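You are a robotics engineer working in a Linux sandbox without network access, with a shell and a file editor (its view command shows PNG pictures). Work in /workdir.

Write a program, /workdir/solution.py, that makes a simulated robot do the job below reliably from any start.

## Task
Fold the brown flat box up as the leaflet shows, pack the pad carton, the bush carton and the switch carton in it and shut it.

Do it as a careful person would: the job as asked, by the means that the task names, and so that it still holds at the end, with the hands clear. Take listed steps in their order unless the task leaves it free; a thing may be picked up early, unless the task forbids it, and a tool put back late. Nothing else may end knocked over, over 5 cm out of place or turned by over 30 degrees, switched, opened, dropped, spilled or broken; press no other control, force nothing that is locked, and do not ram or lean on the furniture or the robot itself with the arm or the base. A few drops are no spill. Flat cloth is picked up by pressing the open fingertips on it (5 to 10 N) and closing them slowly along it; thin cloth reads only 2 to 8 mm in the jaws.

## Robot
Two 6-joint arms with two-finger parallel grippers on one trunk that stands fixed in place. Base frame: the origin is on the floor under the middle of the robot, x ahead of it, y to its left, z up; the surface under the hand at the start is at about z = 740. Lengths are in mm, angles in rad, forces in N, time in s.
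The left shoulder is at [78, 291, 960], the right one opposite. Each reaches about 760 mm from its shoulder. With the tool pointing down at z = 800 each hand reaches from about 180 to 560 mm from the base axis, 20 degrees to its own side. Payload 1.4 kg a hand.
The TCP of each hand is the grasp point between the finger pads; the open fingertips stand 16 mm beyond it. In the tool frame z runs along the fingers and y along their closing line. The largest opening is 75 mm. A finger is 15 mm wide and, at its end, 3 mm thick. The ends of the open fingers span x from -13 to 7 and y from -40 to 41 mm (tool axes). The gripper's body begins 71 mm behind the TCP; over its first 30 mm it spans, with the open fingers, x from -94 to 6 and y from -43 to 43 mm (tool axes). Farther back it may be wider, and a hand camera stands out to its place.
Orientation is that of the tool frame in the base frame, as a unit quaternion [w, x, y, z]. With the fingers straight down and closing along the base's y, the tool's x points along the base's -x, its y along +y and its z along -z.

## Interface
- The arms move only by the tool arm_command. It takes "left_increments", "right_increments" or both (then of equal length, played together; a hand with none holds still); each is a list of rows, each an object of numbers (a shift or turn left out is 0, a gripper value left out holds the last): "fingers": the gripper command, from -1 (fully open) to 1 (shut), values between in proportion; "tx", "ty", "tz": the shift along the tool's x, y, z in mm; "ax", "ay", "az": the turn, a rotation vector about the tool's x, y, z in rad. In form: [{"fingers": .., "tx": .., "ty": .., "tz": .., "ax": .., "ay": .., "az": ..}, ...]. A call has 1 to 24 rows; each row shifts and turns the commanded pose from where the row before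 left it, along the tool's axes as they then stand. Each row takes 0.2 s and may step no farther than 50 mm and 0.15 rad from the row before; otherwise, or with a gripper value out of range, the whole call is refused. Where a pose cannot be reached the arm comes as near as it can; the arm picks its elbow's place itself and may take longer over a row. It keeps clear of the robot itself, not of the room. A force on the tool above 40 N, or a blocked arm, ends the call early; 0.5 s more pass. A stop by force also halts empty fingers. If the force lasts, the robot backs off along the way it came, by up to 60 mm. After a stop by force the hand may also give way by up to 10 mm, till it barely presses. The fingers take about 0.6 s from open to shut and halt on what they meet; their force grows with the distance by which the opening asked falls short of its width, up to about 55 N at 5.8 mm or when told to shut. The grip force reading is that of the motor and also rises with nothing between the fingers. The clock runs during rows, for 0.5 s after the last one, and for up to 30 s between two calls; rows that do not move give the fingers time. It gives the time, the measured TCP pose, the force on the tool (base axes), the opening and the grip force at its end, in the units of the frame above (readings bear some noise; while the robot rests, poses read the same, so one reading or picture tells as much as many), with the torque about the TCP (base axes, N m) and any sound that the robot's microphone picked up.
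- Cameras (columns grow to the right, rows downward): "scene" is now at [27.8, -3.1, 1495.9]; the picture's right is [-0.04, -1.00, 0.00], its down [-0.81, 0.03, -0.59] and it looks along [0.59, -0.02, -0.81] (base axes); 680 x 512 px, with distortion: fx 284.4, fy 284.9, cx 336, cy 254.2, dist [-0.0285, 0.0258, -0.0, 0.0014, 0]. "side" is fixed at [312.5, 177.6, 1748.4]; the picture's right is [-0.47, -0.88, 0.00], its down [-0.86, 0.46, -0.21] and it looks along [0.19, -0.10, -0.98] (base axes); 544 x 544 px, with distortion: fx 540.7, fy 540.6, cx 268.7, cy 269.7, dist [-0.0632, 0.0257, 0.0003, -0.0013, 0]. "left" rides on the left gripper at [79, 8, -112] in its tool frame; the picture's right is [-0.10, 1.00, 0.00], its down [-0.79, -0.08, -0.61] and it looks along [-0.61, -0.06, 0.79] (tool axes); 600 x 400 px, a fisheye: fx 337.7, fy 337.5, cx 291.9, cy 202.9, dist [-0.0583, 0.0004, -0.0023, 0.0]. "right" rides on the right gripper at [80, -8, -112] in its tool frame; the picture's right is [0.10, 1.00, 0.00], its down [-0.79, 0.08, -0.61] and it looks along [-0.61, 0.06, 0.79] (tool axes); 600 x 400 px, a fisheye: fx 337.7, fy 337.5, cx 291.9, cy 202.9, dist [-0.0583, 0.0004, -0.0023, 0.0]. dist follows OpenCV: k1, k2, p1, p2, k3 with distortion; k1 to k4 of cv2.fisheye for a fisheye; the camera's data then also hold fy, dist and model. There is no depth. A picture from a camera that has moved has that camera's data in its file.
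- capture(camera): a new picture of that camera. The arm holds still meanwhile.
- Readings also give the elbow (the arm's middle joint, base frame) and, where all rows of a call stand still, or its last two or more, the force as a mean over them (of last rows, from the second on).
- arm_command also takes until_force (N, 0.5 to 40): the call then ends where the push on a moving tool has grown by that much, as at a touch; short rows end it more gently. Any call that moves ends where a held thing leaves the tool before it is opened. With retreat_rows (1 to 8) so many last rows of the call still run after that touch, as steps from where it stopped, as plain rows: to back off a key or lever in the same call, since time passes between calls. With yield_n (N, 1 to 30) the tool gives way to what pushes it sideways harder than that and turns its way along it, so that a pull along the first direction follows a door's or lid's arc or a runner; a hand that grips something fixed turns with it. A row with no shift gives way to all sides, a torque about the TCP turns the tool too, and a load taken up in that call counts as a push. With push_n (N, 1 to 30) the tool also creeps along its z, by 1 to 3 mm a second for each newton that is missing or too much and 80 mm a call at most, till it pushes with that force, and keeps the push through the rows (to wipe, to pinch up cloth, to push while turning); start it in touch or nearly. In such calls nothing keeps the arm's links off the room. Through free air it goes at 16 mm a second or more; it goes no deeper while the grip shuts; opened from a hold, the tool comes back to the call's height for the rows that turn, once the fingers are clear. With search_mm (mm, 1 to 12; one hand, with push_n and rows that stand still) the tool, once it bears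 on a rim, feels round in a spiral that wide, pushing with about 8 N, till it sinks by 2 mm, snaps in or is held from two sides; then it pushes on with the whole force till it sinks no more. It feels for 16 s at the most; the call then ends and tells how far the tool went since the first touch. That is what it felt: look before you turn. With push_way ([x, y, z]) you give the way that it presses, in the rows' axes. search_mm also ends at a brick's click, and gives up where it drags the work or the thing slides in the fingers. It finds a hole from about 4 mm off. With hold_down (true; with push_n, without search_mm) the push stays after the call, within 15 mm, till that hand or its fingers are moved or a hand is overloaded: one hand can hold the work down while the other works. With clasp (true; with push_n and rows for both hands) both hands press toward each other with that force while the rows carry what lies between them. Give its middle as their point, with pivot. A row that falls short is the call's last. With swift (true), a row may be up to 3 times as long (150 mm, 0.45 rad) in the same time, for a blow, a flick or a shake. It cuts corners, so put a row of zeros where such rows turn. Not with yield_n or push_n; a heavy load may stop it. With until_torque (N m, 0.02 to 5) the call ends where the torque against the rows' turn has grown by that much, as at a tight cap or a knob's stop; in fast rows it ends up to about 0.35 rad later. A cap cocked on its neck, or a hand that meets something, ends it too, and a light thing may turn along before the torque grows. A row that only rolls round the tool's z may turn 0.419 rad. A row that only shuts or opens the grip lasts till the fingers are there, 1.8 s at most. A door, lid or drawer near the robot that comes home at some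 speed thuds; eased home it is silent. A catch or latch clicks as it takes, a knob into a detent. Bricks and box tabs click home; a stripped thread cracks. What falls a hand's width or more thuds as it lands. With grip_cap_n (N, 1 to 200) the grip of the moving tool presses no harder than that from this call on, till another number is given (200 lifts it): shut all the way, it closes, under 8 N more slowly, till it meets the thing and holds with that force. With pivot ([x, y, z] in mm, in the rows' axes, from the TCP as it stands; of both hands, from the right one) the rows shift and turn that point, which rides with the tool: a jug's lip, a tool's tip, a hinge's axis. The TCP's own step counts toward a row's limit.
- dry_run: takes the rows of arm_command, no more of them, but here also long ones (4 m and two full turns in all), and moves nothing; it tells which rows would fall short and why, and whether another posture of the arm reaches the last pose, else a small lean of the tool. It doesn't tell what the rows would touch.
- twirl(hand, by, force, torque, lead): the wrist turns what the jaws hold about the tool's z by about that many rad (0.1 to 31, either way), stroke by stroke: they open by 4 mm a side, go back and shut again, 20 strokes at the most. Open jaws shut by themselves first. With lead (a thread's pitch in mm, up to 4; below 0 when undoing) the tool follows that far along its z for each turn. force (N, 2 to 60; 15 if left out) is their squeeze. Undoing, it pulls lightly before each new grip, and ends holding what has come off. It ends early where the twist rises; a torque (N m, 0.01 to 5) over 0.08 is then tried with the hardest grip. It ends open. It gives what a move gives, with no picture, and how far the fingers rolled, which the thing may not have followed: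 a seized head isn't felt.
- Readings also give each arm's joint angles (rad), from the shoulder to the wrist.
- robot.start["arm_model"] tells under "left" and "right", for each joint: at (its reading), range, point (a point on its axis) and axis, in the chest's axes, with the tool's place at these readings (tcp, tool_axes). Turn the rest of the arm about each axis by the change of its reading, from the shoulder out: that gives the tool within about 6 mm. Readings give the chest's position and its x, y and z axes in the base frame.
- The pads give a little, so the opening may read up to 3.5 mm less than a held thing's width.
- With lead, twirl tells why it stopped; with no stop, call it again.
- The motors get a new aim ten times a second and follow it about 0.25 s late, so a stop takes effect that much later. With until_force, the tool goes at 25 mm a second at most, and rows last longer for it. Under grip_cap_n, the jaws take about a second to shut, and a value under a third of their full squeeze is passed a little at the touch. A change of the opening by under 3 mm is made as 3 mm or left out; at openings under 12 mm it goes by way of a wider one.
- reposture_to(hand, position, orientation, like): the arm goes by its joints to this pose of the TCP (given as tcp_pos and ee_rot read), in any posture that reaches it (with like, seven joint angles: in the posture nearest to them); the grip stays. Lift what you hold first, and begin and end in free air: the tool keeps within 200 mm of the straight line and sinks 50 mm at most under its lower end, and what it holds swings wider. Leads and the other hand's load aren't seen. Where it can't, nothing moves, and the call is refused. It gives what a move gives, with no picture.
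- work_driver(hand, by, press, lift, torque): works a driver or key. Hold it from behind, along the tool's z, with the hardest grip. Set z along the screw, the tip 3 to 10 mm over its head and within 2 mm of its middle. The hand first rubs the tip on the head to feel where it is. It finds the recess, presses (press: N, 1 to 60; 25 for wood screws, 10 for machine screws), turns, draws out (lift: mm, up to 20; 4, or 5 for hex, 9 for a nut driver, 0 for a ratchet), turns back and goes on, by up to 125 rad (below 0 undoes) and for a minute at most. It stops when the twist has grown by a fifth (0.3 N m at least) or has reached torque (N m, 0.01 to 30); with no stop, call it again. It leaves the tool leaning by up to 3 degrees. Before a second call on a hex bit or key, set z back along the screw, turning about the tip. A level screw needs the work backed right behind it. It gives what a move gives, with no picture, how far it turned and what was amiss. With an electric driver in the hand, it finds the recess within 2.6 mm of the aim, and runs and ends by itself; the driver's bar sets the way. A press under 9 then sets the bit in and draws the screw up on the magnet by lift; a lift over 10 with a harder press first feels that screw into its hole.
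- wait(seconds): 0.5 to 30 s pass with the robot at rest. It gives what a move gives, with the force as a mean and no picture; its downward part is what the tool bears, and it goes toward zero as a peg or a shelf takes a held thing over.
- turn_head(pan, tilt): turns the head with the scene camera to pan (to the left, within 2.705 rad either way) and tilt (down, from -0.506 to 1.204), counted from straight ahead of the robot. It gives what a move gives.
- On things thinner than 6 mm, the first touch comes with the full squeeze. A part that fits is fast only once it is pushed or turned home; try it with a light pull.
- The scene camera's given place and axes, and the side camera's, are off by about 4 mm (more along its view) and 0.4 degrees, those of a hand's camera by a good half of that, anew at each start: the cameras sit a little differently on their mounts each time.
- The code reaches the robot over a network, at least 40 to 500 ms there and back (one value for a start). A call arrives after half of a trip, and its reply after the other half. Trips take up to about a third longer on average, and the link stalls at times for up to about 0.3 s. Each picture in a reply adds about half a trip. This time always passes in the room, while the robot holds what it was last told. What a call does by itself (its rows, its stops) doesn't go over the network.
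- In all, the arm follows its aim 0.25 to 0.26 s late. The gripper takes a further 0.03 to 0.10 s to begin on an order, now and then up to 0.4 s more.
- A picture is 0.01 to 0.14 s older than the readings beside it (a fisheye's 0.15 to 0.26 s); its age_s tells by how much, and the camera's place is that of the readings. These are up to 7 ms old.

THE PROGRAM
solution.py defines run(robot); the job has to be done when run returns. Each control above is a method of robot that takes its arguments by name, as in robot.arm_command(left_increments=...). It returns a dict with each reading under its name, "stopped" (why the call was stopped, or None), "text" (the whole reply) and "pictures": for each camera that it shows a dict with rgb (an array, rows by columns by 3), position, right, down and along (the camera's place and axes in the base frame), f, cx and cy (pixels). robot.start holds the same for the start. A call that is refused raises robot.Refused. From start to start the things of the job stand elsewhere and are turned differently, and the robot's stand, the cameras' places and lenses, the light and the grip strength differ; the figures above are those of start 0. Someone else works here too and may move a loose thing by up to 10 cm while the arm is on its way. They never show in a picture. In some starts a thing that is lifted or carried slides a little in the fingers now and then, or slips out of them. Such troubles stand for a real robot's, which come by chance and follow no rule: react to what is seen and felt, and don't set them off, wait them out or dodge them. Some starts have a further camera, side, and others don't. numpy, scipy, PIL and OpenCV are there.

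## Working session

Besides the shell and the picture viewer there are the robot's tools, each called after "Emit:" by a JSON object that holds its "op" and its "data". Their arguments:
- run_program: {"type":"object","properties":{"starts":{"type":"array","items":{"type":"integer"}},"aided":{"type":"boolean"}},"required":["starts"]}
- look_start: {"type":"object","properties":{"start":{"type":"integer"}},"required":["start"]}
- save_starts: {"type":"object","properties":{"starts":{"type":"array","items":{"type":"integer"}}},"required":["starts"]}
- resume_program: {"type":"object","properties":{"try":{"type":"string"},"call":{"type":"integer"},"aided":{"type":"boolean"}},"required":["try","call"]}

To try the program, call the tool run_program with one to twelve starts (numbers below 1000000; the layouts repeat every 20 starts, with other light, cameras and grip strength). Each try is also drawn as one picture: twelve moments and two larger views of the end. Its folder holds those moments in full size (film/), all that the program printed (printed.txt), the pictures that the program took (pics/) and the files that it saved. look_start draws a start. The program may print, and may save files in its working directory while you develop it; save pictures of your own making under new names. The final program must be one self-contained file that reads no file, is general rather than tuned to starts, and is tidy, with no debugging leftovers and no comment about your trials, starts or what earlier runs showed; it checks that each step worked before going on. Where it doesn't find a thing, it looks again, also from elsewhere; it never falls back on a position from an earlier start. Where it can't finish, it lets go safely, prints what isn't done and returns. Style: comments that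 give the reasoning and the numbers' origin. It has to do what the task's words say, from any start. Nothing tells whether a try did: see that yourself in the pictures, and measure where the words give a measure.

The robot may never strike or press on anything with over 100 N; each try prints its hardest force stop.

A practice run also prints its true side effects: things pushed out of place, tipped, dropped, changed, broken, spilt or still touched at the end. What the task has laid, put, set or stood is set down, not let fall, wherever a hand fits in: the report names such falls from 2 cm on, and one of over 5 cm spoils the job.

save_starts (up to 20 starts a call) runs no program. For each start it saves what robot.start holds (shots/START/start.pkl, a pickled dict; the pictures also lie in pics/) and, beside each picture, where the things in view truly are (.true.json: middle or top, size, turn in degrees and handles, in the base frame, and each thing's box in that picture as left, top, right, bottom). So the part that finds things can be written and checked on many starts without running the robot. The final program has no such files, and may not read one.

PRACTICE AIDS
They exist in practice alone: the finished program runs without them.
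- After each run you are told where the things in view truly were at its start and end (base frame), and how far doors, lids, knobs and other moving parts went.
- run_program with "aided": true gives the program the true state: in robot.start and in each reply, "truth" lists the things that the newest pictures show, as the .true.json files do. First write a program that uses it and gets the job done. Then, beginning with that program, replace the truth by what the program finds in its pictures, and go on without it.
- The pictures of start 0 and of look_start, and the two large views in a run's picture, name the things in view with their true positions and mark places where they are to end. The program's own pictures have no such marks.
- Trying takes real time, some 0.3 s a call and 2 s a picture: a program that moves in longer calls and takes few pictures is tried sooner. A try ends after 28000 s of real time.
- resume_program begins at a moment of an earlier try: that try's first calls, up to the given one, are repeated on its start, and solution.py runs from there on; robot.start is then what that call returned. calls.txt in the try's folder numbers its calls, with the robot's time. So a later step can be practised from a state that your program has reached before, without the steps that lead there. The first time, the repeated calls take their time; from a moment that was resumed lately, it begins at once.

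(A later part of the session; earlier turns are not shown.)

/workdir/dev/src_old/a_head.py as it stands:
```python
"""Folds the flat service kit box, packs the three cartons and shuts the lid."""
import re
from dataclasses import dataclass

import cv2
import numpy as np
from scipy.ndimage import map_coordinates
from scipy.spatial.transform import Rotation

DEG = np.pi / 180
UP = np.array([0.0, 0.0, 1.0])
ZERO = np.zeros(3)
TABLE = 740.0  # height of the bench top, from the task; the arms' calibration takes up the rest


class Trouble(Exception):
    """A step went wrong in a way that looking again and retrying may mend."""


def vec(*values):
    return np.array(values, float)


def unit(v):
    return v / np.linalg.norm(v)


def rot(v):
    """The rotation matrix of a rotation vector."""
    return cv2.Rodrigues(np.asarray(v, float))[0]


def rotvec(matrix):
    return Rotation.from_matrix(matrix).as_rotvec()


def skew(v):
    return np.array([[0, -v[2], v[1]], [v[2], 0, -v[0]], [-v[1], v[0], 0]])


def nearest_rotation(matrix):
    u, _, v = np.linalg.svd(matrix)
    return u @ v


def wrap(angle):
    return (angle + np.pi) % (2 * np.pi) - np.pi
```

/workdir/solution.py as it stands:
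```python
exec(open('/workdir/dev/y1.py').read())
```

```bash
cd /workdir && ls && wc -l src/* && cat build.sh && cat dev/use.sh && cat dev/sum.sh && cat dev/H.py
```

```text
build.sh
dev
log.txt
pics
runs
shots
solution.py
src
start0
tab.py
tab2.py
   56 src/a_head.py
   66 src/b_camera.py
  169 src/c_box.py
  129 src/d_belief.py
  217 src/e_arm.py
  114 src/f_find.py
  143 src/g_cell.py
  276 src/h_moves.py
  318 src/i_fold.py
  152 src/j_pack.py
   80 src/k_shut.py
   66 src/z_main.py
 1786 total
cat /workdir/src/*.py > /workdir/solution.py
# usage: use.sh [run-number step [stop]] : sets solution.py to the harness, resuming at that step
cd /workdir
if [ -n "$1" ] && [ "$1" != "-" ]; then d=$(basename runs/$1*); echo "FROM='$d/ck$2'; STOP=${3:-None}" > solution.py; echo $d; grep "^== $2 " runs/$d/log.txt; else echo "STOP=${2:-None}" > solution.py; fi
echo "exec(open('/workdir/dev/H.py').read())" >> solution.py
# usage: sum.sh n : summary of the last n runs
for d in $(ls -d /workdir/runs/* | tail -${1:-1}); do echo "$(basename $d)"; grep -E "^(PRINT|FAILED|END|CRASH|[A-Za-z]*Error)|   ! " $d/log.txt | grep -v "click" | cut -c1-${W:-230}; done
# harness for the final source: logs truth against belief, checkpoints each step, resumes
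SRC='/workdir/src'
exec(open('/workdir/dev/h.py').read())
def caller():
    f=sys._getframe(2); n=[]
    while f and len(n)<1:
        if f.f_code.co_name not in('go','move','_mv','each','both','grip','park','<lambda>','fit','look','<listcomp>','to','_ft'): n.append('%s:%d'%(f.f_code.co_name,f.f_lineno))
        f=f.f_back
    return n[0]
def errs(c):
    r=c.robot; t=r.T.get('brown flat box'); o=''
    if t and 'brown flat box' in r.fresh: o='dbox %s %.1f'%(c.belief.mean[:2]-t['centre'][:2],wrap(c.belief.mean[2]-t['yaw']*DEG)/DEG)
    return o+''.join(' %s:%.0f/%.0f'%(nm(k),c.belief.angle(k),v) for k,v in r.angles().items() if abs(c.belief.angle(k)-v)>2.5)
def things(c):
    r=c.robot; o=''; seen=vars(r).setdefault('cs',{})
    for n in CARTONS:
        t=r.T.get(n+' carton')
        if t:
            v=np.r_[t['centre'],t['yaw'],t.get('tilt',0)]
            if n not in seen or np.abs(seen[n]-v).max()>3: seen[n]=v; o+=' %s%s'%(n,v.round().astype(int).tolist())
    return o
_move,_obs,_attempt,_find,_scan=Cell.move,Belief.observe,attempt,find_carton,Belief.scan
def _mv(c,paths,*a,**k):
    try: _move(c,paths,*a,**k)
    finally:
        B=rot(UP*c.belief.mean[2]); o=''
        for arm,st in paths.items():
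            s=st[-1]; e=(arm.where(TIP if s.point is None else s.point)-s.at)@B
            o+=' %s e%s o%.0f F%s'%('fb'[arm is c.back],e.round().astype(int).tolist(),arm.opening,(arm.felt@B).round().astype(int).tolist())
        LOG(caller()+o.replace(', ',','),c.robot.say()+things(c))
def _ft(b,pic,*a):
    r=_obs(b,pic,*a); LOG('   fit p%d'%CELL.robot.pics,r,errs(CELL)); return r
def _sc(b,pic,ranges):
    _scan(b,pic,ranges); LOG('   scan',{nm(k):(round(b.angle(k)),CELL.robot.angles().get(k)) for k in ranges})
def find_carton(pic,name,*a,**k):
    p=_find(pic,name,*a,**k); t=CELL.robot.T.get(name+' carton')
    LOG('   find',name,None if p is None else '%s %.0f'%(p[:2]-t['centre'][:2],wrap(2*(p[2]-t['yaw']*DEG))/2/DEG) if t else p); return p
_pic=Cell.picture
def _p(c,cam): c.robot.pics=c.robot.n+1; return _pic(c,cam)
if 'Off' not in globals(): Cell.move,Belief.observe,Belief.scan,Cell.picture=_mv,_ft,_sc,_p
def key(rep): return '%.1f_%d'%(rep['t'],round(1000*sum(rep['left_joint angles']+rep['right_joint angles'])))
def run(robot):
    global CELL,print
    import builtins,traceback
    def print(*a): LOG('PRINT',*a); builtins.print(*a)
    spy=Spy(robot); spy.pics=0; first=0; spy.t=0
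    if globals().get('FROM'):
        CELL=c=restore(spy,FROM); first=c.index; LOG('from',FROM)
        vars(c).update({k:v for k,v in vars(Cell(Spy(type('R',(),dict(start=pickle.load(open('/workdir/shots/13/start.pkl','rb')),Refused=0))))).items() if k not in vars(c)})
    else: CELL=c=Cell(spy)
    t0=time.time()
    try:
        for i,(what,work,doubts) in enumerate(job(c)):
            if i<first: continue
            c.index=i; LOG('==',i,what,'call',spy.n,'t',spy.t,'real %.0f'%(time.time()-t0))
            if i: checkpoint(c,'ck%d'%i)
            if i==globals().get('STOP'): return
            if not attempt(c,what,work,doubts): LOG('FAILED',what); c.back_off(); break
        c.picture('scene'); spy.told={}; spy.lb=''; spy.cs={}; LOG('END',spy.say(),things(c),'t',spy.t,'real %.0f'%(time.time()-t0))
    except Exception: LOG('CRASH',traceback.format_exc()[-900:])
def checkpoint(c,name):
    pickle.dump(dict(n=c.robot.n,cell=plain(c),refs={},belief=plain(c.belief),left=plain(c.left),right=plain(c.right)),open(name+'.pkl','wb'))
```

```bash
cd /workdir && cat src/a_head.py src/b_camera.py src/c_box.py
```

```text
"""Folds the flat service kit box, packs the three cartons and shuts the lid."""
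import itertools
import re
from dataclasses import dataclass, replace

import cv2
import numpy as np
from scipy.ndimage import map_coordinates
from scipy.spatial.transform import Rotation

DEG = np.pi / 180
UP = np.array([0.0, 0.0, 1.0])
AHEAD = np.array([1.0, 0.0, 0.0])
ZERO = np.zeros(3)
TABLE = 740.0  # height of the bench top, from the task; the arms' calibration takes up the rest


class Trouble(Exception):
    """A step went wrong in a way that looking again and retrying may mend."""


def vec(*values):
    return np.array(values, float)


def unit(v):
    return v / np.linalg.norm(v)


def lean(way, toward, angle):
    """A way turned by so many degrees toward another that is square to it."""
    return way * np.cos(angle * DEG) + toward * np.sin(angle * DEG)


def rot(v):
    """The rotation matrix of a rotation vector."""
    return cv2.Rodrigues(np.asarray(v, float))[0]


def rotvec(matrix):
    return Rotation.from_matrix(matrix).as_rotvec()


def skew(v):
    return np.array([[0, -v[2], v[1]], [v[2], 0, -v[0]], [-v[1], v[0], 0]])


def nearest_rotation(matrix):
    u, _, v = np.linalg.svd(matrix)
    return u @ v


def wrap(angle):
    return (angle + np.pi) % (2 * np.pi) - np.pi


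# ---------------------------------------------------------------- pictures

class Picture:
    """One picture with its lens and its camera's place."""

    def __init__(self, data):
        self.rgb = np.asarray(data["rgb"])
        self.position = vec(*data["position"])
        self.axes = nearest_rotation(np.array([data["right"], data["down"], data["along"]], float).T)
        self.focal = vec(data["f"], data.get("fy", data["f"]))
        self.centre = vec(data["cx"], data["cy"])
        self.dist = vec(*data.get("dist", [0] * 5))
        self.fisheye = data.get("model") == "fisheye"
        colour = cv2.GaussianBlur(self.rgb.astype("f4"), (0, 0), 0.8)
        self.light = colour.mean(-1)
        # Red minus blue over the sum: about 0.17 higher on card than on the bench, in light or shade.
        self.brown = (colour[..., 0] - colour[..., 2]) / (colour.sum(-1) + 10)
        # The black hands hide things. Dark lines under 5 px are only the card's own cut edges.
        dark = (self.light < 0.45 * np.percentile(self.light, 85)).astype("u1")
        dark = cv2.morphologyEx(dark, cv2.MORPH_OPEN, np.ones((5, 5)))
        self.hidden = cv2.dilate(dark, np.ones((7, 7)))

    def project(self, points):
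        x, y, z = np.moveaxis((points - self.position) @ self.axes, -1, 0)
        k = self.dist
        if self.fisheye:
            r = np.hypot(x, y) + 1e-9
            t = np.minimum(np.arctan2(r, z), 1.5)
            gain = t * np.polyval([k[3], k[2], k[1], k[0], 1], t * t) / r
            u, v = x * gain, y * gain
        else:
            z = np.maximum(z, 0.4 * np.hypot(x, y) + 1e-9)
            x, y = x / z, y / z
            r2 = x * x + y * y
            gain = np.polyval([k[4], k[1], k[0], 1], r2)
            u = x * gain + 2 * k[2] * x * y + k[3] * (r2 + 2 * x * x)
            v = y * gain + 2 * k[3] * x * y + k[2] * (r2 + 2 * y * y)
        return np.stack([u, v], -1) * self.focal + self.centre

    @staticmethod
    def sample(image, pixels, outside=np.nan, order=1):
        return map_coordinates(image, [pixels[..., 1], pixels[..., 0]], order=order, cval=outside)

    def shows(self, pixels):
        return self.sample(self.hidden, pixels, 1, 0) == 0

    def contrast(self, pixels, normals):
        """The steepest change of light or colour across each pixel's edge, within 1.5 px of it."""
        line = pixels[:, None] + normals[:, None] * np.arange(-2.5, 3)[None, :, None]
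        light, brown = np.log(self.sample(self.light, line) + 5), self.sample(self.brown, line)
        change = np.abs(light[:, 2:] - light[:, :-2]) + 2.5 * np.abs(brown[:, 2:] - brown[:, :-2])
        return np.nan_to_num((change * (0.7, 1, 1, 0.7)).max(1))

    def finger_end(self, near):
        """The pixel of a black finger's end, which points up in its hand's pictures, or None."""
        corner = np.round(near).astype(int) - 18
        patch = self.light[corner[1]:corner[1] + 40, corner[0]:corner[0] + 37]
        patch = cv2.resize(patch, None, fx=4, fy=4, interpolation=cv2.INTER_CUBIC)
        finger, behind = np.percentile(patch[-20:], 10), np.median(patch[:40])
        _, labels = cv2.connectedComponents((patch < (finger + behind) / 2).astype("u1"))
        rows, columns = np.nonzero(labels == labels[-1, patch[-1].argmin()])
        if behind < 1.6 * finger or rows.min() < 4 or np.ptp(columns[rows < rows.min() + 16]) > 48:
            return None
        return corner + (vec(columns[rows < rows.min() + 8].mean(), rows.min()) - 1.5) / 4


# ---------------------------------------------------------------- the box

def both_halves(half):
    return half + [(-x, y) for x, y in half[::-1]]


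def box_panels():
    """name: (parent, a point on the crease, the crease's axis, outline, all as the blank lies flat).

    Box axes: origin under the middle of the base, y toward the lid, z up. The sizes are the
    blank's, measured in rectified pictures. A positive turn about the axis folds a panel inward.
    """
    panels = {
        "base": (None, None, None, both_halves([(101.5, -71.5), (101.5, 71.5)])),
        "front": ("base", (0, -71.5), (-1, 0), both_halves([(101.5, -122.5), (101.5, -71.5)])),
        "top": ("front", (0, -122.5), (-1, 0), both_halves([(99, -129.8), (99, -122.5)])),
        "inner": ("top", (0, -129.8), (-1, 0), both_halves([(95, -177.5), (98.5, -129.8)])),
        "back": ("base", (0, 71.5), (1, 0), both_halves([(100.5, 71.5), (100.5, 122.5)])),
        "lid": ("back", (0, 122.5), (1, 0), both_halves([(97, 122.5), (97, 255.5)])),
        "flap": ("lid", (0, 255.5), (1, 0), both_halves([(92, 255.5), (80, 298)])),
    }
    side = np.array([(101.5, -68), (152.4, -68), (152.4, 68), (101.5, 68)])
    ear = np.array([(103.5, 68), (150.5, 68), (150.5, 109), (140, 127), (103.5, 127)])
    wing = np.array([(97, 129), (107, 132), (116, 139), (126, 151), (140, 177), (140, 232), (97, 249)])
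    for sx in (1, -1):
        panels["side", sx] = ("base", (101.5 * sx, 0), (0, -sx), side * (sx, 1))
        panels["wing", sx] = ("lid", (97 * sx, 0), (0, -sx), wing * (sx, 1))
        for sy in (1, -1):
            panels["ear", sx, sy] = (("side", sx), (0, 68 * sy), (sy, 0), ear * (sx, sy))
    return panels


CARD = 3.0
PANELS = box_panels()
NAMES = list(PANELS)
CREASES = NAMES[1:]
TABS = [np.array([(38, -177.5), (42, -180), (70, -180), (74, -177.5)]) * (sx, 1) for sx in (1, -1)]


def lineage(name):
    return [] if name == "base" else [name] + lineage(PANELS[name][0])


def anticlockwise(outline):
    outline = np.array(outline, float)
    return outline if cv2.contourArea(outline.astype("f4"), True) > 0 else outline[::-1]


OUTLINES = [(name, anticlockwise(PANELS[name][3])) for name in NAMES]
OUTLINES += [("inner", anticlockwise(tab)) for tab in TABS]


def edge_samples(step=4.0):
    """Points along all outlines, with the way along the edge, the way out and the panel's number."""
    rows = []
    for name, outline in OUTLINES:
        for a, b in zip(outline, np.roll(outline, -1, 0)):
            length = np.linalg.norm(b - a)
            along = (b - a) / length
            for s in np.linspace(3, length - 3, int(length / step)) if length > 9 else []:
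                rows.append([*(a + s * along), 0, *along, 0, along[1], -along[0], 0, NAMES.index(name)])
    rows = np.array(rows)
    return rows[:, :3], rows[:, 3:6], rows[:, 6:9], rows[:, 9].astype(int)


EDGE_AT, EDGE_ALONG, EDGE_OUT, EDGE_PANEL = edge_samples()
MOVED_BY = np.array([[crease in lineage(name) for crease in CREASES] for name in NAMES])


class Shape:
    """The box at one place, with one set of crease angles."""

    def __init__(self, values):
        self.origin = vec(values[0], values[1], TABLE)
        self.axes = rot(UP * values[2])
        self.frames = {"base": (self.origin + UP * CARD / 2, self.axes)}
        self.hinges = []
        for name, angle in zip(CREASES, values[3:]):
            parent, point, axis, _ = PANELS[name]
            shift, axes = self.frames[parent]
            point, axis = vec(*point, 0), vec(*axis, 0)
            turn = rot(axis * angle)
            self.frames[name] = (shift + axes @ (point - turn @ point), axes @ turn)
            self.hinges.append((shift + axes @ point, axes @ axis))

    def panels(self):
        """The corners of each panel in the room."""
        return [self.frames[name][0] + outline @ self.frames[name][1][:, :2].T for name, outline in OUTLINES]

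    def edges(self):
        """The edge samples in the room: place on the card's middle plane, along, out, face normal."""
        shift = np.array([self.frames[name][0] for name in NAMES])[EDGE_PANEL]
        axes = np.array([self.frames[name][1] for name in NAMES])[EDGE_PANEL]
        at, along, out = (np.einsum("nij,nj->ni", axes, v) for v in (EDGE_AT, EDGE_ALONG, EDGE_OUT))
        return shift + at, along, out, axes[:, :, 2]

    def covers(self, eye, points, margin=0.0):
        """For each point, the share of the way from the eye at which card is first met (or inf)."""
        first = np.full(len(points), np.inf)
        for name, outline in OUTLINES:
            shift, axes = self.frames[name]
            start, ways = (eye - shift) @ axes, (points - eye) @ axes
            sides = np.roll(outline, -1, 0) - outline
            normals = np.c_[sides[:, 1], -sides[:, 0]] / np.linalg.norm(sides, axis=1)[:, None]
            limits = np.r_[(normals * outline).sum(1) + margin, CARD / 2 + margin, CARD / 2 + margin]
            normals = np.vstack([np.c_[normals, np.zeros(len(normals))], UP, -UP])
            rate = ways @ normals.T + 1e-12
            share = (limits - normals @ start) / rate
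            enter = np.where(rate < 0, share, 0).max(1)
            leave = np.where(rate > 0, share, np.inf).min(1)
            first = np.where(enter < leave, np.minimum(first, enter), first)
        return first

    def motion(self, points, panels, gradient):
        """How gradient . point changes with the box's place and its crease angles."""
        columns = [gradient[:, 0], gradient[:, 1], np.cross(points - self.origin, gradient)[:, 2]]
        for k, (point, axis) in enumerate(self.hinges):
            columns.append(np.cross(points - point, gradient) @ axis * MOVED_BY[panels, k])
        return np.stack(columns, 1)


def image_normals(picture, points, along):
    pixels = picture.project(points)
    tangent = picture.project(points + along) - pixels
    length = np.linalg.norm(tangent, axis=1, keepdims=True) + 1e-9
    return pixels, tangent[:, ::-1] * (1, -1) / length


def pixel_gradient(picture, points, normals):
    """Pixels across the edge for each millimetre that its point moves."""
    pixels = picture.project(points)
    return np.stack([((picture.project(points + e) - pixels) * normals).sum(1) for e in np.eye(3)], 1)


def silhouette(shape, picture):
    """The edge samples where card should stand against something else, and the way out there."""
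    at, along, out, face = shape.edges()
    across = np.cross(along, at - picture.position)
    across /= np.linalg.norm(across, axis=1, keepdims=True) + 1e-9
    found = []
    for sign in (1, -1):
        way = sign * across
        # Of the cut edge's two rims, the one farther out in the picture makes the outline.
        rim = at + face * np.sign((face * way).sum(1))[:, None] * CARD / 2
        clear = (out * way).sum(1) > -0.15
        for gap in (0.8, 4.0):
            clear[clear] = np.isinf(shape.covers(picture.position, (rim + gap * way)[clear]))
        found.append((rim[clear], along[clear], way[clear], EDGE_PANEL[clear]))
    rim, along, way, panels = (np.concatenate(part) for part in zip(*found))
    pixels, normals = image_normals(picture, rim, along)
    normals *= np.sign(((picture.project(rim + way) - pixels) * normals).sum(1))[:, None]
    return rim, panels, pixels, normals


def find_edges(picture, pixels, normals, reach):
    """Searches across each expected edge for the step from card to bench. Gives found, offset."""
    offsets = np.arange(-reach.max() - 3, reach.max() + 3.1, 0.5)
    line = pixels[:, None] + normals[:, None] * offsets[None, :, None]
    brown = np.where(picture.shows(line), picture.sample(picture.brown, line), np.nan)
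    step = np.nan_to_num(brown[:, :-6] - brown[:, 6:], nan=-1)
    offsets = offsets[3:-3]
    nearness = np.abs(offsets) / reach[:, None]
    best = np.where(nearness < 1, step * (1 - 0.3 * nearness), -1).argmax(1).clip(1, len(offsets) - 2)
    before, peak, after = (step[np.arange(len(best)), best + k] for k in (-1, 0, 1))
    found = (peak > 0.04) & (before > 0) & (after > 0) & (peak >= np.maximum(before, after))
    fine = 0.25 * (before - after) / np.minimum(before - 2 * peak + after, -1e-6)
    return found, offsets[best] + fine.clip(-0.5, 0.5)
```

```bash
cd /workdir && cat src/d_belief.py
```

```text
# ---------------------------------------------------------------- what is known

# The spread of each arm's errors before it has seen anything (the task gives some millimetres and
# 2 to 6 degrees in all): joint zeros, camera mount, sag per N m, the arm's foot, joint gains.
ARM_SPREAD = np.r_[[0.04] * 6, [3.5] * 3, [0.005] * 3, [0.02] * 4, [10] * 3, [0.05] * 3, [0.03] * 6]
HEAD_SPREAD = vec(5, 5, 8, 0.01, 0.01, 0.01)
# What these errors leave unexplained from one picture to the next (play in the gears).
PLAY = vec(0.8, 0.8, 0.8, 0.004, 0.004, 0.004)
BOX = slice(0, 3 + len(CREASES))
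HEAD = slice(BOX.stop, BOX.stop + 6)
ARMS = {"left": slice(HEAD.stop, HEAD.stop + len(ARM_SPREAD))}
ARMS["right"] = slice(ARMS["left"].stop, ARMS["left"].stop + len(ARM_SPREAD))


class Belief:
    """A Kalman filter over the box's place and creases and the errors of the head and the arms.

    The box is the one gauge that all cameras see, so each picture of it both finds the box and
    tells where the hand that took it truly is.
    """

    def __init__(self):
        spread = np.r_[10, 10, 0.05, [0.003] * len(CREASES), HEAD_SPREAD, ARM_SPREAD, ARM_SPREAD]
        self.mean = np.zeros(len(spread))
        self.cov = np.diag(spread ** 2)

    def shape(self):
        return Shape(self.mean[BOX])

    def angle(self, crease):
        return self.mean[3 + CREASES.index(crease)] / DEG

    def expect(self, crease, angle, spread):
        """After a fold: the crease should now stand at this angle, give or take spread (degrees)."""
        k = 3 + CREASES.index(crease)
        self.cov[k, :] = self.cov[:, k] = 0
        self.mean[k], self.cov[k, k] = angle * DEG, (spread * DEG) ** 2

    def shaken(self, shift, turn):
        """The box may have slid by about so many millimetres and degrees."""
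        self.cov[:3, :3] += np.diag(vec(shift, shift, turn * DEG) ** 2)

    def put(self, place):
        """The box was found anew, to within a cell and a step of find_box's search."""
        self.cov[:3, :] = self.cov[:, :3] = 0
        self.mean[:3] = place
        self.shaken(10, 3)

    def scan(self, picture, ranges):
        """Tries creases at all angles of their ranges and takes those whose edges show best.

        Unlike observe, this also sees card that stands in front of card.
        """
        values, best = self.mean[BOX].copy(), (-np.inf, None)
        creases = [CREASES.index(crease) for crease in ranges]
        moved = MOVED_BY[EDGE_PANEL][:, creases].any(1)
        for angles in itertools.product(*ranges.values()):
            values[np.add(creases, 3)] = np.multiply(angles, DEG)
            shape = Shape(values)
            at, along, out, _ = (part[moved] for part in shape.edges())
            free = np.isinf(shape.covers(picture.position, at + out))
            pixels, normals = image_normals(picture, at[free], along[free])
            seen = picture.shows(pixels)
            # Plain card shows a contrast under 0.08, an edge one of 0.3 or more.
            contrast = picture.contrast(pixels[seen], normals[seen])
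            best = max(best, ((np.tanh(contrast / 0.3) - 0.4).sum(), angles))
        for crease, angle in zip(ranges, best[1]):
            self.expect(crease, angle, 4)

    def measure(self, block, jacobian, values, spread):
        """Takes in that jacobian times a block of the state gives these values."""
        gain = self.cov[:, block] @ jacobian.T
        gain = gain @ np.linalg.inv(jacobian @ gain[block] + np.eye(len(values)) * spread ** 2)
        self.mean = self.mean + gain @ (values - jacobian @ self.mean[block])
        self.cov = self.cov - gain @ jacobian @ self.cov[block]

    def observe(self, picture, block, errors, pivot):
        """Fits the box's outline in a picture and corrects the picture's camera.

        errors maps the state's block to the camera's shift and turn about pivot. Gives the
        number of outline samples that fit, and of those that should have been seen.
        """
        size = len(self.mean)
        to_camera = np.c_[np.zeros((6, size)), np.eye(6)]
        to_camera[:, block] = errors
        prior = np.r_[self.mean, np.zeros(6)]
        cov = np.diag(np.r_[np.zeros(size), PLAY ** 2])
        cov[:size, :size] = self.cov
        information = np.linalg.inv(cov)
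        position, axes = picture.position, picture.axes

        def place_camera(state):
            error = to_camera @ state
            picture.position = pivot + error[:3] + rot(error[3:]) @ (position - pivot)
            picture.axes = rot(error[3:]) @ axes
            return pivot + error[:3]

        state, posterior = prior, information
        for limit in (45, 30, 18, 10, 6, 4, 3):
            centre, shape = place_camera(state), Shape(state[BOX])
            points, panels, pixels, normals = silhouette(shape, picture)
            gradient = pixel_gradient(picture, points, normals)
            jacobian = -np.c_[gradient, np.cross(points - centre, gradient)] @ to_camera
            jacobian[:, BOX] = shape.motion(points, panels, gradient)
            seen = picture.shows(pixels) & picture.shows(pixels + 3 * normals)
            if seen.sum() < 10:
                break
            doubt = np.sqrt(((jacobian @ cov) * jacobian).sum(1))
            reach = np.minimum(3 * doubt + 3, limit)
            found, offset = find_edges(picture, pixels, normals, reach)
            jacobian, offset, width = jacobian[found], offset[found], np.maximum(reach[found] / 4, 1)
            change = np.zeros(len(state))
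            for _ in range(4):
                # Neighbouring samples share their errors, so each counts as if 1.5 px or more off.
                weight = (1 + ((offset - jacobian @ change) / width) ** 2) ** -2 / (1.5 * width) ** 2
                posterior = information + jacobian.T @ (jacobian * weight[:, None])
                pull = jacobian.T @ (weight * offset) + information @ (prior - state)
                change = np.linalg.solve(posterior, pull)
            state = state + change
        else:
            good = int((np.abs(offset - jacobian @ change) < 1.2).sum())
            if good >= max(15, 0.4 * seen.sum()):
                place_camera(state)
                self.mean, self.cov = state[:size], np.linalg.inv(posterior)[:size, :size]
                return good, int(seen.sum())
        place_camera(prior)
        return 0, int(seen.sum())
```

```bash
cd /workdir && cat src/e_arm.py src/g_cell.py
```

```text
# ---------------------------------------------------------------- the arms

JOINTS = [0, 1, 3, 4, 5, 6]  # the third of the seven readings is not a joint of this arm
# From the force read against the lag behind the command: each joint's stiffness (N m a rad), and
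# the lag that its friction leaves (rad).
STIFFNESS = vec(70, 75, 75, 10, 10, 10)
FRICTION_LAG = vec(4, 9, 9, 9, 5, 7) / 1000
FLEX = 0.1  # under load the links bend by a further tenth of the joints' lag, which no reading shows
MID_POSTURE = vec(0.7, 0.6, 1.6, 0.9, 1.57, 0)
TIP = vec(0, 0, 15)  # the end of the shut fingers, in the tool's axes
FINGER_ENDS = np.array([(6.4, 39, 14.6), (6.4, -39, 14.6)])  # the open ends as the camera sees them
ROW_TIME = 0.2
FAST = 230.0  # mm a second: just under a row's limit


@dataclass
class Step:
    """Bring the tool's point to at, with these axes, this opening and this force on the work."""
    at: np.ndarray
    axes: np.ndarray
    point: np.ndarray = None
    opening: float = None
    force: np.ndarray = None
    speed: float = 150.0


class Arm:
    """One arm: its kinematics, its true place, and the rows that take it along a path."""

    def __init__(self, start, name, belief):
        self.name, self.belief = name, belief
        self.side = 1 if name == "left" else -1
        model = start["arm_model"][name]
        chest, axes = vec(*start["chest position"]), np.array(start["chest axes"]).T
        self.zero, self.limits = np.array(model["at"])[JOINTS], np.array(model["range"])[JOINTS]
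        self.points = np.array(model["point"])[JOINTS] @ axes.T + chest
        self.joint_axes = np.array([unit(axes @ model["axis"][j]) for j in JOINTS])
        self.tool = axes @ model["tcp"] + chest, nearest_rotation(axes @ np.array(model["tool_axes"]).T)
        self.foot = self.points[0]
        self.read(start)
        self.restart()

    def read(self, reply):
        self.joints = np.array(reply[self.name + "_joint angles"])[JOINTS]
        w, x, y, z = reply[self.name + "_ee_rot"]
        self.reading = vec(*reply[self.name + "_tcp_pos"]), Rotation.from_quat([x, y, z, w]).as_matrix()
        self.opening = reply[self.name + "_opening"]
        self.felt = vec(*reply[self.name + "_ft_force"])

    def restart(self):
        """At the start and after a stop, the commanded pose is the measured one."""
        self.command, self.commanded_joints = self.reading, self.joints
        self.goal_joints = self.joints
        self.force, self.lead, self.heading = ZERO, np.zeros(6), np.zeros(6)

    def chain(self, joints):
        """The tool's place and axes, a point on each joint's axis, and the tool's Jacobian."""
        turn, shift, points, axes = np.eye(3), ZERO, [], []
        for point, axis, angle in zip(self.points, self.joint_axes, joints - self.zero):
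            points.append(turn @ point + shift)
            axes.append(turn @ axis)
            local = rot(axis * angle)
            shift, turn = shift + turn @ (point - local @ point), turn @ local
        at, points, axes = turn @ self.tool[0] + shift, np.array(points), np.array(axes)
        return at, turn @ self.tool[1], points, np.vstack([np.cross(axes, at - points).T, axes.T])

    def solve(self, at, axes, joints=None):
        """Joints for a pose, and how far they stay from their limits (below 0: out of reach)."""
        if joints is None:
            bearing = np.arctan2(at[1] - self.foot[1], at[0] - self.foot[0])
            joints = np.r_[bearing * self.joint_axes[0, 2], MID_POSTURE[1:]]
        scale = vec(1, 1, 1, 200, 200, 200)
        for _ in range(60):
            now, now_axes, _, jacobian = self.chain(joints)
            error = np.r_[at - now, cv2.Rodrigues(axes @ now_axes.T)[0].ravel()] * scale
            if np.abs(error).max() < 0.02:
                return joints, min((joints - self.limits[:, 0]).min(), (self.limits[:, 1] - joints).min())
            jacobian = jacobian * scale[:, None]
            change = np.linalg.solve(jacobian.T @ jacobian + 25 * np.eye(6), jacobian.T @ error)
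            joints = joints + change * min(1, 0.4 / np.abs(change).max())
        return joints, -1.0

    def errors(self, joints, camera=False):
        """How the tool (or its camera) is shifted and turned by each error of ARM_SPREAD."""
        at, axes, points, jacobian = self.chain(joints)
        # Rough link masses (kg) are enough: the fitted sag of each joint scales its torque.
        loads = [(2, (points[1] + points[2]) / 2, 1.5), (3, (points[2] + points[3]) / 2, 1.0),
                 (4, points[4], 0.5), (5, points[5], 0.4), (6, at + axes @ (-35, 0, -100), 0.7)]
        torque = np.zeros(6)
        for count, centre, mass in loads:
            moments = np.cross(centre - points[:count], -UP * 9.81 * mass / 1000)
            torque[:count] += (moments * jacobian[3:, :count].T).sum(1)
        foot = np.eye(6)
        foot[:3, 3:] = -skew(at - self.foot)
        return np.hstack([jacobian, np.kron(np.eye(2), axes) * camera, (jacobian * torque)[:, 1:5],
                          foot, jacobian * (joints - MID_POSTURE)])

    def error(self, joints):
        return self.errors(joints) @ self.belief.mean[ARMS[self.name]]

    def see_fingers(self, picture):
        """The open fingers' ends in the hand's own picture show how its camera sits on its mount."""
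        at, axes = self.reading
        ends = at + FINGER_ENDS @ axes.T
        expected = picture.project(ends)
        found = [picture.finger_end(pixel) for pixel in expected]
        if self.opening > 74 and all(pixel is not None for pixel in found):
            points = ends.repeat(2, 0)
            gradient = pixel_gradient(picture, points, np.tile(np.eye(2), (2, 1)))
            mount = self.errors(self.joints, camera=True) - self.errors(self.joints)
            jacobian = -np.c_[gradient, np.cross(points - at, gradient)] @ mount
            self.belief.measure(ARMS[self.name], jacobian, (found - expected).ravel(), 1.0)

    def pose(self):
        """Where the tool truly is."""
        error = self.error(self.joints) - FLEX * self.chain(self.joints)[3] @ self.lead
        return self.reading[0] + error[:3], rot(error[3:]) @ self.reading[1]

    def pose_at(self, joints):
        """Where the tool truly is at these joint readings, without a load."""
        (at, axes), error = self.chain(joints)[:2], self.error(joints)
        return at + error[:3], rot(error[3:]) @ axes

    def where(self, point=TIP):
        at, axes = self.pose()
        return at + axes @ point

    def give(self, way, point=TIP):
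        """How many millimetres the tool's point gives along a way for each newton along it."""
        _, axes, _, jacobian = self.chain(self.joints)
        return ((np.r_[way, np.cross(axes @ point, way)] @ jacobian) ** 2 / STIFFNESS).sum() / 1000

    def margin(self, at, axes, point=TIP):
        """How far the joints stay from their limits (rad) with the tool's point at this place."""
        return self.joints_for(at - axes @ point, axes)[1]

    def away(self, at):
        return unit((at - self.foot) * (1, 1, 0))

    def easy_axes(self, at, tilt=0.0, roll=0.0):
        """The hand tilted away from the arm's foot, and rolled so that its camera goes outward."""
        camera = rot(-UP * self.side * roll * DEG) @ -self.away(at)
        return rot(np.cross(self.away(at), UP) * tilt * DEG) @ hand_axes(-UP, camera)

    def off(self, step, shift, **changes):
        """A step through free air, shifted from another. It tilts outward if its reach needs it."""
        at, point = step.at + shift, TIP if step.point is None else step.point
        tilted = (rot(np.cross(self.away(at), UP) * tilt * DEG) @ step.axes for tilt in range(0, 60, 4))
        axes = next((axes for axes in tilted if self.margin(at, axes, point) > 0.15), step.axes)
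        return replace(step, **{"at": at, "axes": axes, "force": None, "speed": FAST, **changes})

    def above(self, at, tilt=0.0, roll=0.0, opening=None):
        """A step through free air to an easy pose."""
        return self.off(Step(at, self.easy_axes(at, tilt, roll), opening=opening), ZERO)

    def joints_for(self, at, axes, near=None):
        """The joint readings at which the tool truly has this pose, and their margin."""
        near = self.solve(at, axes, near)[0]
        error = self.error(near)
        return self.solve(at - error[:3], rot(-error[3:]) @ axes, near)

    def rows_to(self, joints, opening):
        """Rows that take the command to these joints, within a row's 50 mm and 0.15 rad."""
        at, axes = self.chain(joints)[:2]
        count = 1 + int(max(np.linalg.norm(at - self.command[0]) / 47,
                            np.linalg.norm(rotvec(self.command[1].T @ axes)) / 0.14))
        rows = []
        for between in np.linspace(self.commanded_joints, joints, count + 1)[1:]:
            at, axes = self.chain(between)[:2]
            move = np.r_[self.command[1].T @ (at - self.command[0]), rotvec(self.command[1].T @ axes)]
            rows.append(dict(zip(("tx", "ty", "tz", "ax", "ay", "az"), move.tolist())))
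            if opening is not None:
                rows[-1]["fingers"] = float(np.clip(1 - opening / 37.5, -1, 1))
            self.command = at, axes
        self.commanded_joints = joints
        return rows

    def plan(self, step):
        """Rows for one step. The command leads the path by what force and friction will bend."""
        self.step = step
        point = TIP if step.point is None else step.point
        force = ZERO if step.force is None else step.force
        first, (last, margin) = self.goal_joints, self.joints_for(step.at - step.axes @ point, step.axes)
        if margin < 0.01:
            raise Trouble(f"the {self.name} arm cannot reach {step.at.round()}")
        start, start_axes = self.pose_at(first)
        start, start_force, stride = start + start_axes @ point, self.force, step.speed * ROW_TIME
        count = max(1, np.linalg.norm(step.at - start) / stride,
                    np.linalg.norm(rotvec(start_axes.T @ step.axes)) / 0.1,
                    np.linalg.norm(force - start_force) / max(2, stride / 4))
        rows = []
        for share in np.linspace(0, 1, int(np.ceil(count - 0.05)) + 1)[1:]:
            # The point goes straight. The hand turns as the joints would, so never past their limits.
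            between = first + (last - first) * share
            axes = self.pose_at(between)[1]
            joints, margin = self.joints_for(start + (step.at - start) * share - axes @ point, axes, between)
            joints = joints if margin > 0.01 else between
            self.force = start_force + (force - start_force) * share
            wrench = np.r_[self.force, np.cross(axes @ point, self.force)] / 1000
            lead = self.chain(joints)[3].T @ wrench / STIFFNESS
            # Friction opposes a joint's motion, or the growing load on one that stands still.
            loading = np.where(np.abs(lead) > np.abs(self.lead), lead - self.lead, 0)
            moving = joints - self.goal_joints
            drive = np.where(np.abs(moving) > 0.002, moving, moving + loading)
            self.heading = np.clip(self.heading + drive / 0.002, -1, 1)
            self.goal_joints, self.lead = joints, lead
            rows += self.rows_to(joints + (1 + FLEX) * lead + FRICTION_LAG * self.heading, step.opening)
        return rows


def hand_axes(along, camera, pitch=0.0):
    """Tool axes with the fingers along one way and the camera to another, then pitched toward it."""
    z = unit(along)
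    x = unit(camera - z * (z @ camera))
    return np.array([x, np.cross(z, x), z]).T @ rot(vec(0, pitch * DEG, 0))


# ---------------------------------------------------------------- the robot as a whole

PARKED = vec(300, 420, 950)  # the left hand's place out of the head's view of the box
WIDE = vec(180, 540, 1000)  # and out of its view of the whole bench


class Cell:
    """The robot's controls, with both arms and the belief kept up to date.

    The blank lies with its lid to the right or to the left. All moves are written for the right
    and mirrored for the left: front is the arm at the box's front wall, back the one at its lid.
    """

    def __init__(self, robot):
        self.robot, self.belief = robot, Belief()
        self.left, self.right = (Arm(robot.start, name, self.belief) for name in ("left", "right"))
        self.arms = (self.left, self.right)
        self.mirror, self.bench_edge, self.clicks = 1, None, 0

    @property
    def front(self):
        return self.arms[::self.mirror][0]

    @property
    def back(self):
        return self.arms[::self.mirror][1]

    def other(self, arm):
        return self.right if arm is self.left else self.left

    def way(self, x, y, z=0.0):
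        """A way in the box's axes, in the room."""
        return rot(UP * self.belief.mean[2]) @ vec(x, y, z)

    def at(self, x, y, z=0.0):
        """A point in the box's axes, in the room."""
        return vec(*self.belief.mean[:2], TABLE) + self.way(x, y, z)

    def place(self, x, y=0.0, turn=0.0):
        """A place for the box, mirrored. Unturned, it lies straight across the bench."""
        return vec(x, y * self.mirror, (90 + self.mirror * (90 + turn)) * DEG)

    def read(self, reply):
        for arm in self.arms:
            arm.read(reply)
        self.clicks += reply["text"].count("click")

    def move(self, paths, tries=6, **options):
        """Takes each arm along its steps, two arms step for step together."""
        before = [dict(vars(arm)) for arm in paths]
        rows, ends = {arm: [] for arm in paths}, []
        try:
            for steps in zip(*paths.values()):
                for arm, step in zip(paths, steps):
                    rows[arm] += arm.plan(step)
                ends.append(max(map(len, rows.values())))
                for some in rows.values():
                    some += [{}] * (ends[-1] - len(some))
        except Trouble:
            for arm, state in zip(paths, before):
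                vars(arm).update(state)
            raise
        for first in range(0, ends[-1], 24):
            chunk = {arm.name + "_increments": rows[arm][first:first + 24] for arm in paths}
            reply = self.robot.arm_command(**chunk, **options)
            self.read(reply)
            if not reply["stopped"] and "out of reach" not in reply["text"]:
                continue
            pressing = {arm: [arm.step] for arm in self.arms if arm not in paths and arm.force.any()}
            for arm in self.arms:
                arm.restart()
            # Card that slides between the fingers passes for a thing lost: press on and carry on.
            row = re.search(r"row (\d+).*held thing left", reply["stopped"] or "")
            if not row or not tries:
                raise Trouble(reply["stopped"] or "out of reach")
            if pressing:
                self.move(pressing, tries - 1)
            done = np.searchsorted(ends, first + int(row[1]))
            return self.move({arm: steps[done:] for arm, steps in paths.items()}, tries - 1, **options)

    def go(self, arm, *steps, **options):
        self.move({arm: steps}, **options)

    def pause(self, seconds):
        self.read(self.robot.wait(seconds=seconds))

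    def grip(self, arm, step, force, least):
        """Shuts the fingers at this step, and checks that at least so many mm lie between them."""
        self.go(arm, *[replace(step, opening=0)] * 4, grip_cap_n=force)
        if arm.opening < least:
            raise Trouble(f"the {arm.name} hand shut on nothing")

    def park(self, *arms, at=PARKED, opening=None):
        self.move({arm: [arm.above(at * (1, arm.side, 1), opening=opening)] for arm in arms or self.arms})

    def back_off(self):
        """Eases both hands where they are, lets go, draws them out along their fingers and parks."""
        for arm in self.arms:
            at, axes = arm.pose()
            here, opening = Step(at, axes, ZERO, speed=60), min(arm.opening + 20, 75)
            out = arm.off(here, -60 * axes[:, 2], speed=100)
            self.go(arm, here, *[replace(here, opening=opening)] * 2, out,
                    arm.off(out, UP * max(0, PARKED[2] - out.at[2])))
        self.park()

    def picture(self, camera):
        return Picture(self.robot.capture(camera=camera)["pictures"][camera])

    def fit(self, picture, arm=None):
        """Fits the box in a picture from the head or a hand, and tells whether it was there."""
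        if arm is None:
            view = HEAD, np.kron(np.eye(2), picture.axes), picture.position
        else:
            arm.see_fingers(picture)
            view = ARMS[arm.name], arm.errors(arm.joints, camera=True), arm.reading[0]
        return self.belief.observe(picture, *view)[0] > 0

    def look(self, arm):
        """Checks the box's place from this hand. Someone may have moved it meanwhile."""
        self.belief.shaken(3, 1)
        if not (self.fit(self.picture(arm.name), arm) or self.fit(self.picture("scene"))):
            raise Trouble("the box is not where it was")

    def survey(self, *scans):
        """Finds the box with the head, wherever it lies, and scans creases whose angles are in doubt."""
        self.belief.shaken(4, 1)
        picture = self.picture("scene")
        raw = picture.position, picture.axes
        if not self.fit(picture):
            place, share = find_box(picture, self.belief.mean[BOX][3:])
            if share < 0.5:
                raise Trouble("the box is not in view")
            self.belief.put(place)
            picture.position, picture.axes = raw
            self.fit(picture)
        if scans:
            for ranges in scans:
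                self.belief.scan(picture, ranges)
            picture.position, picture.axes = raw
            self.fit(picture)
        return picture
```

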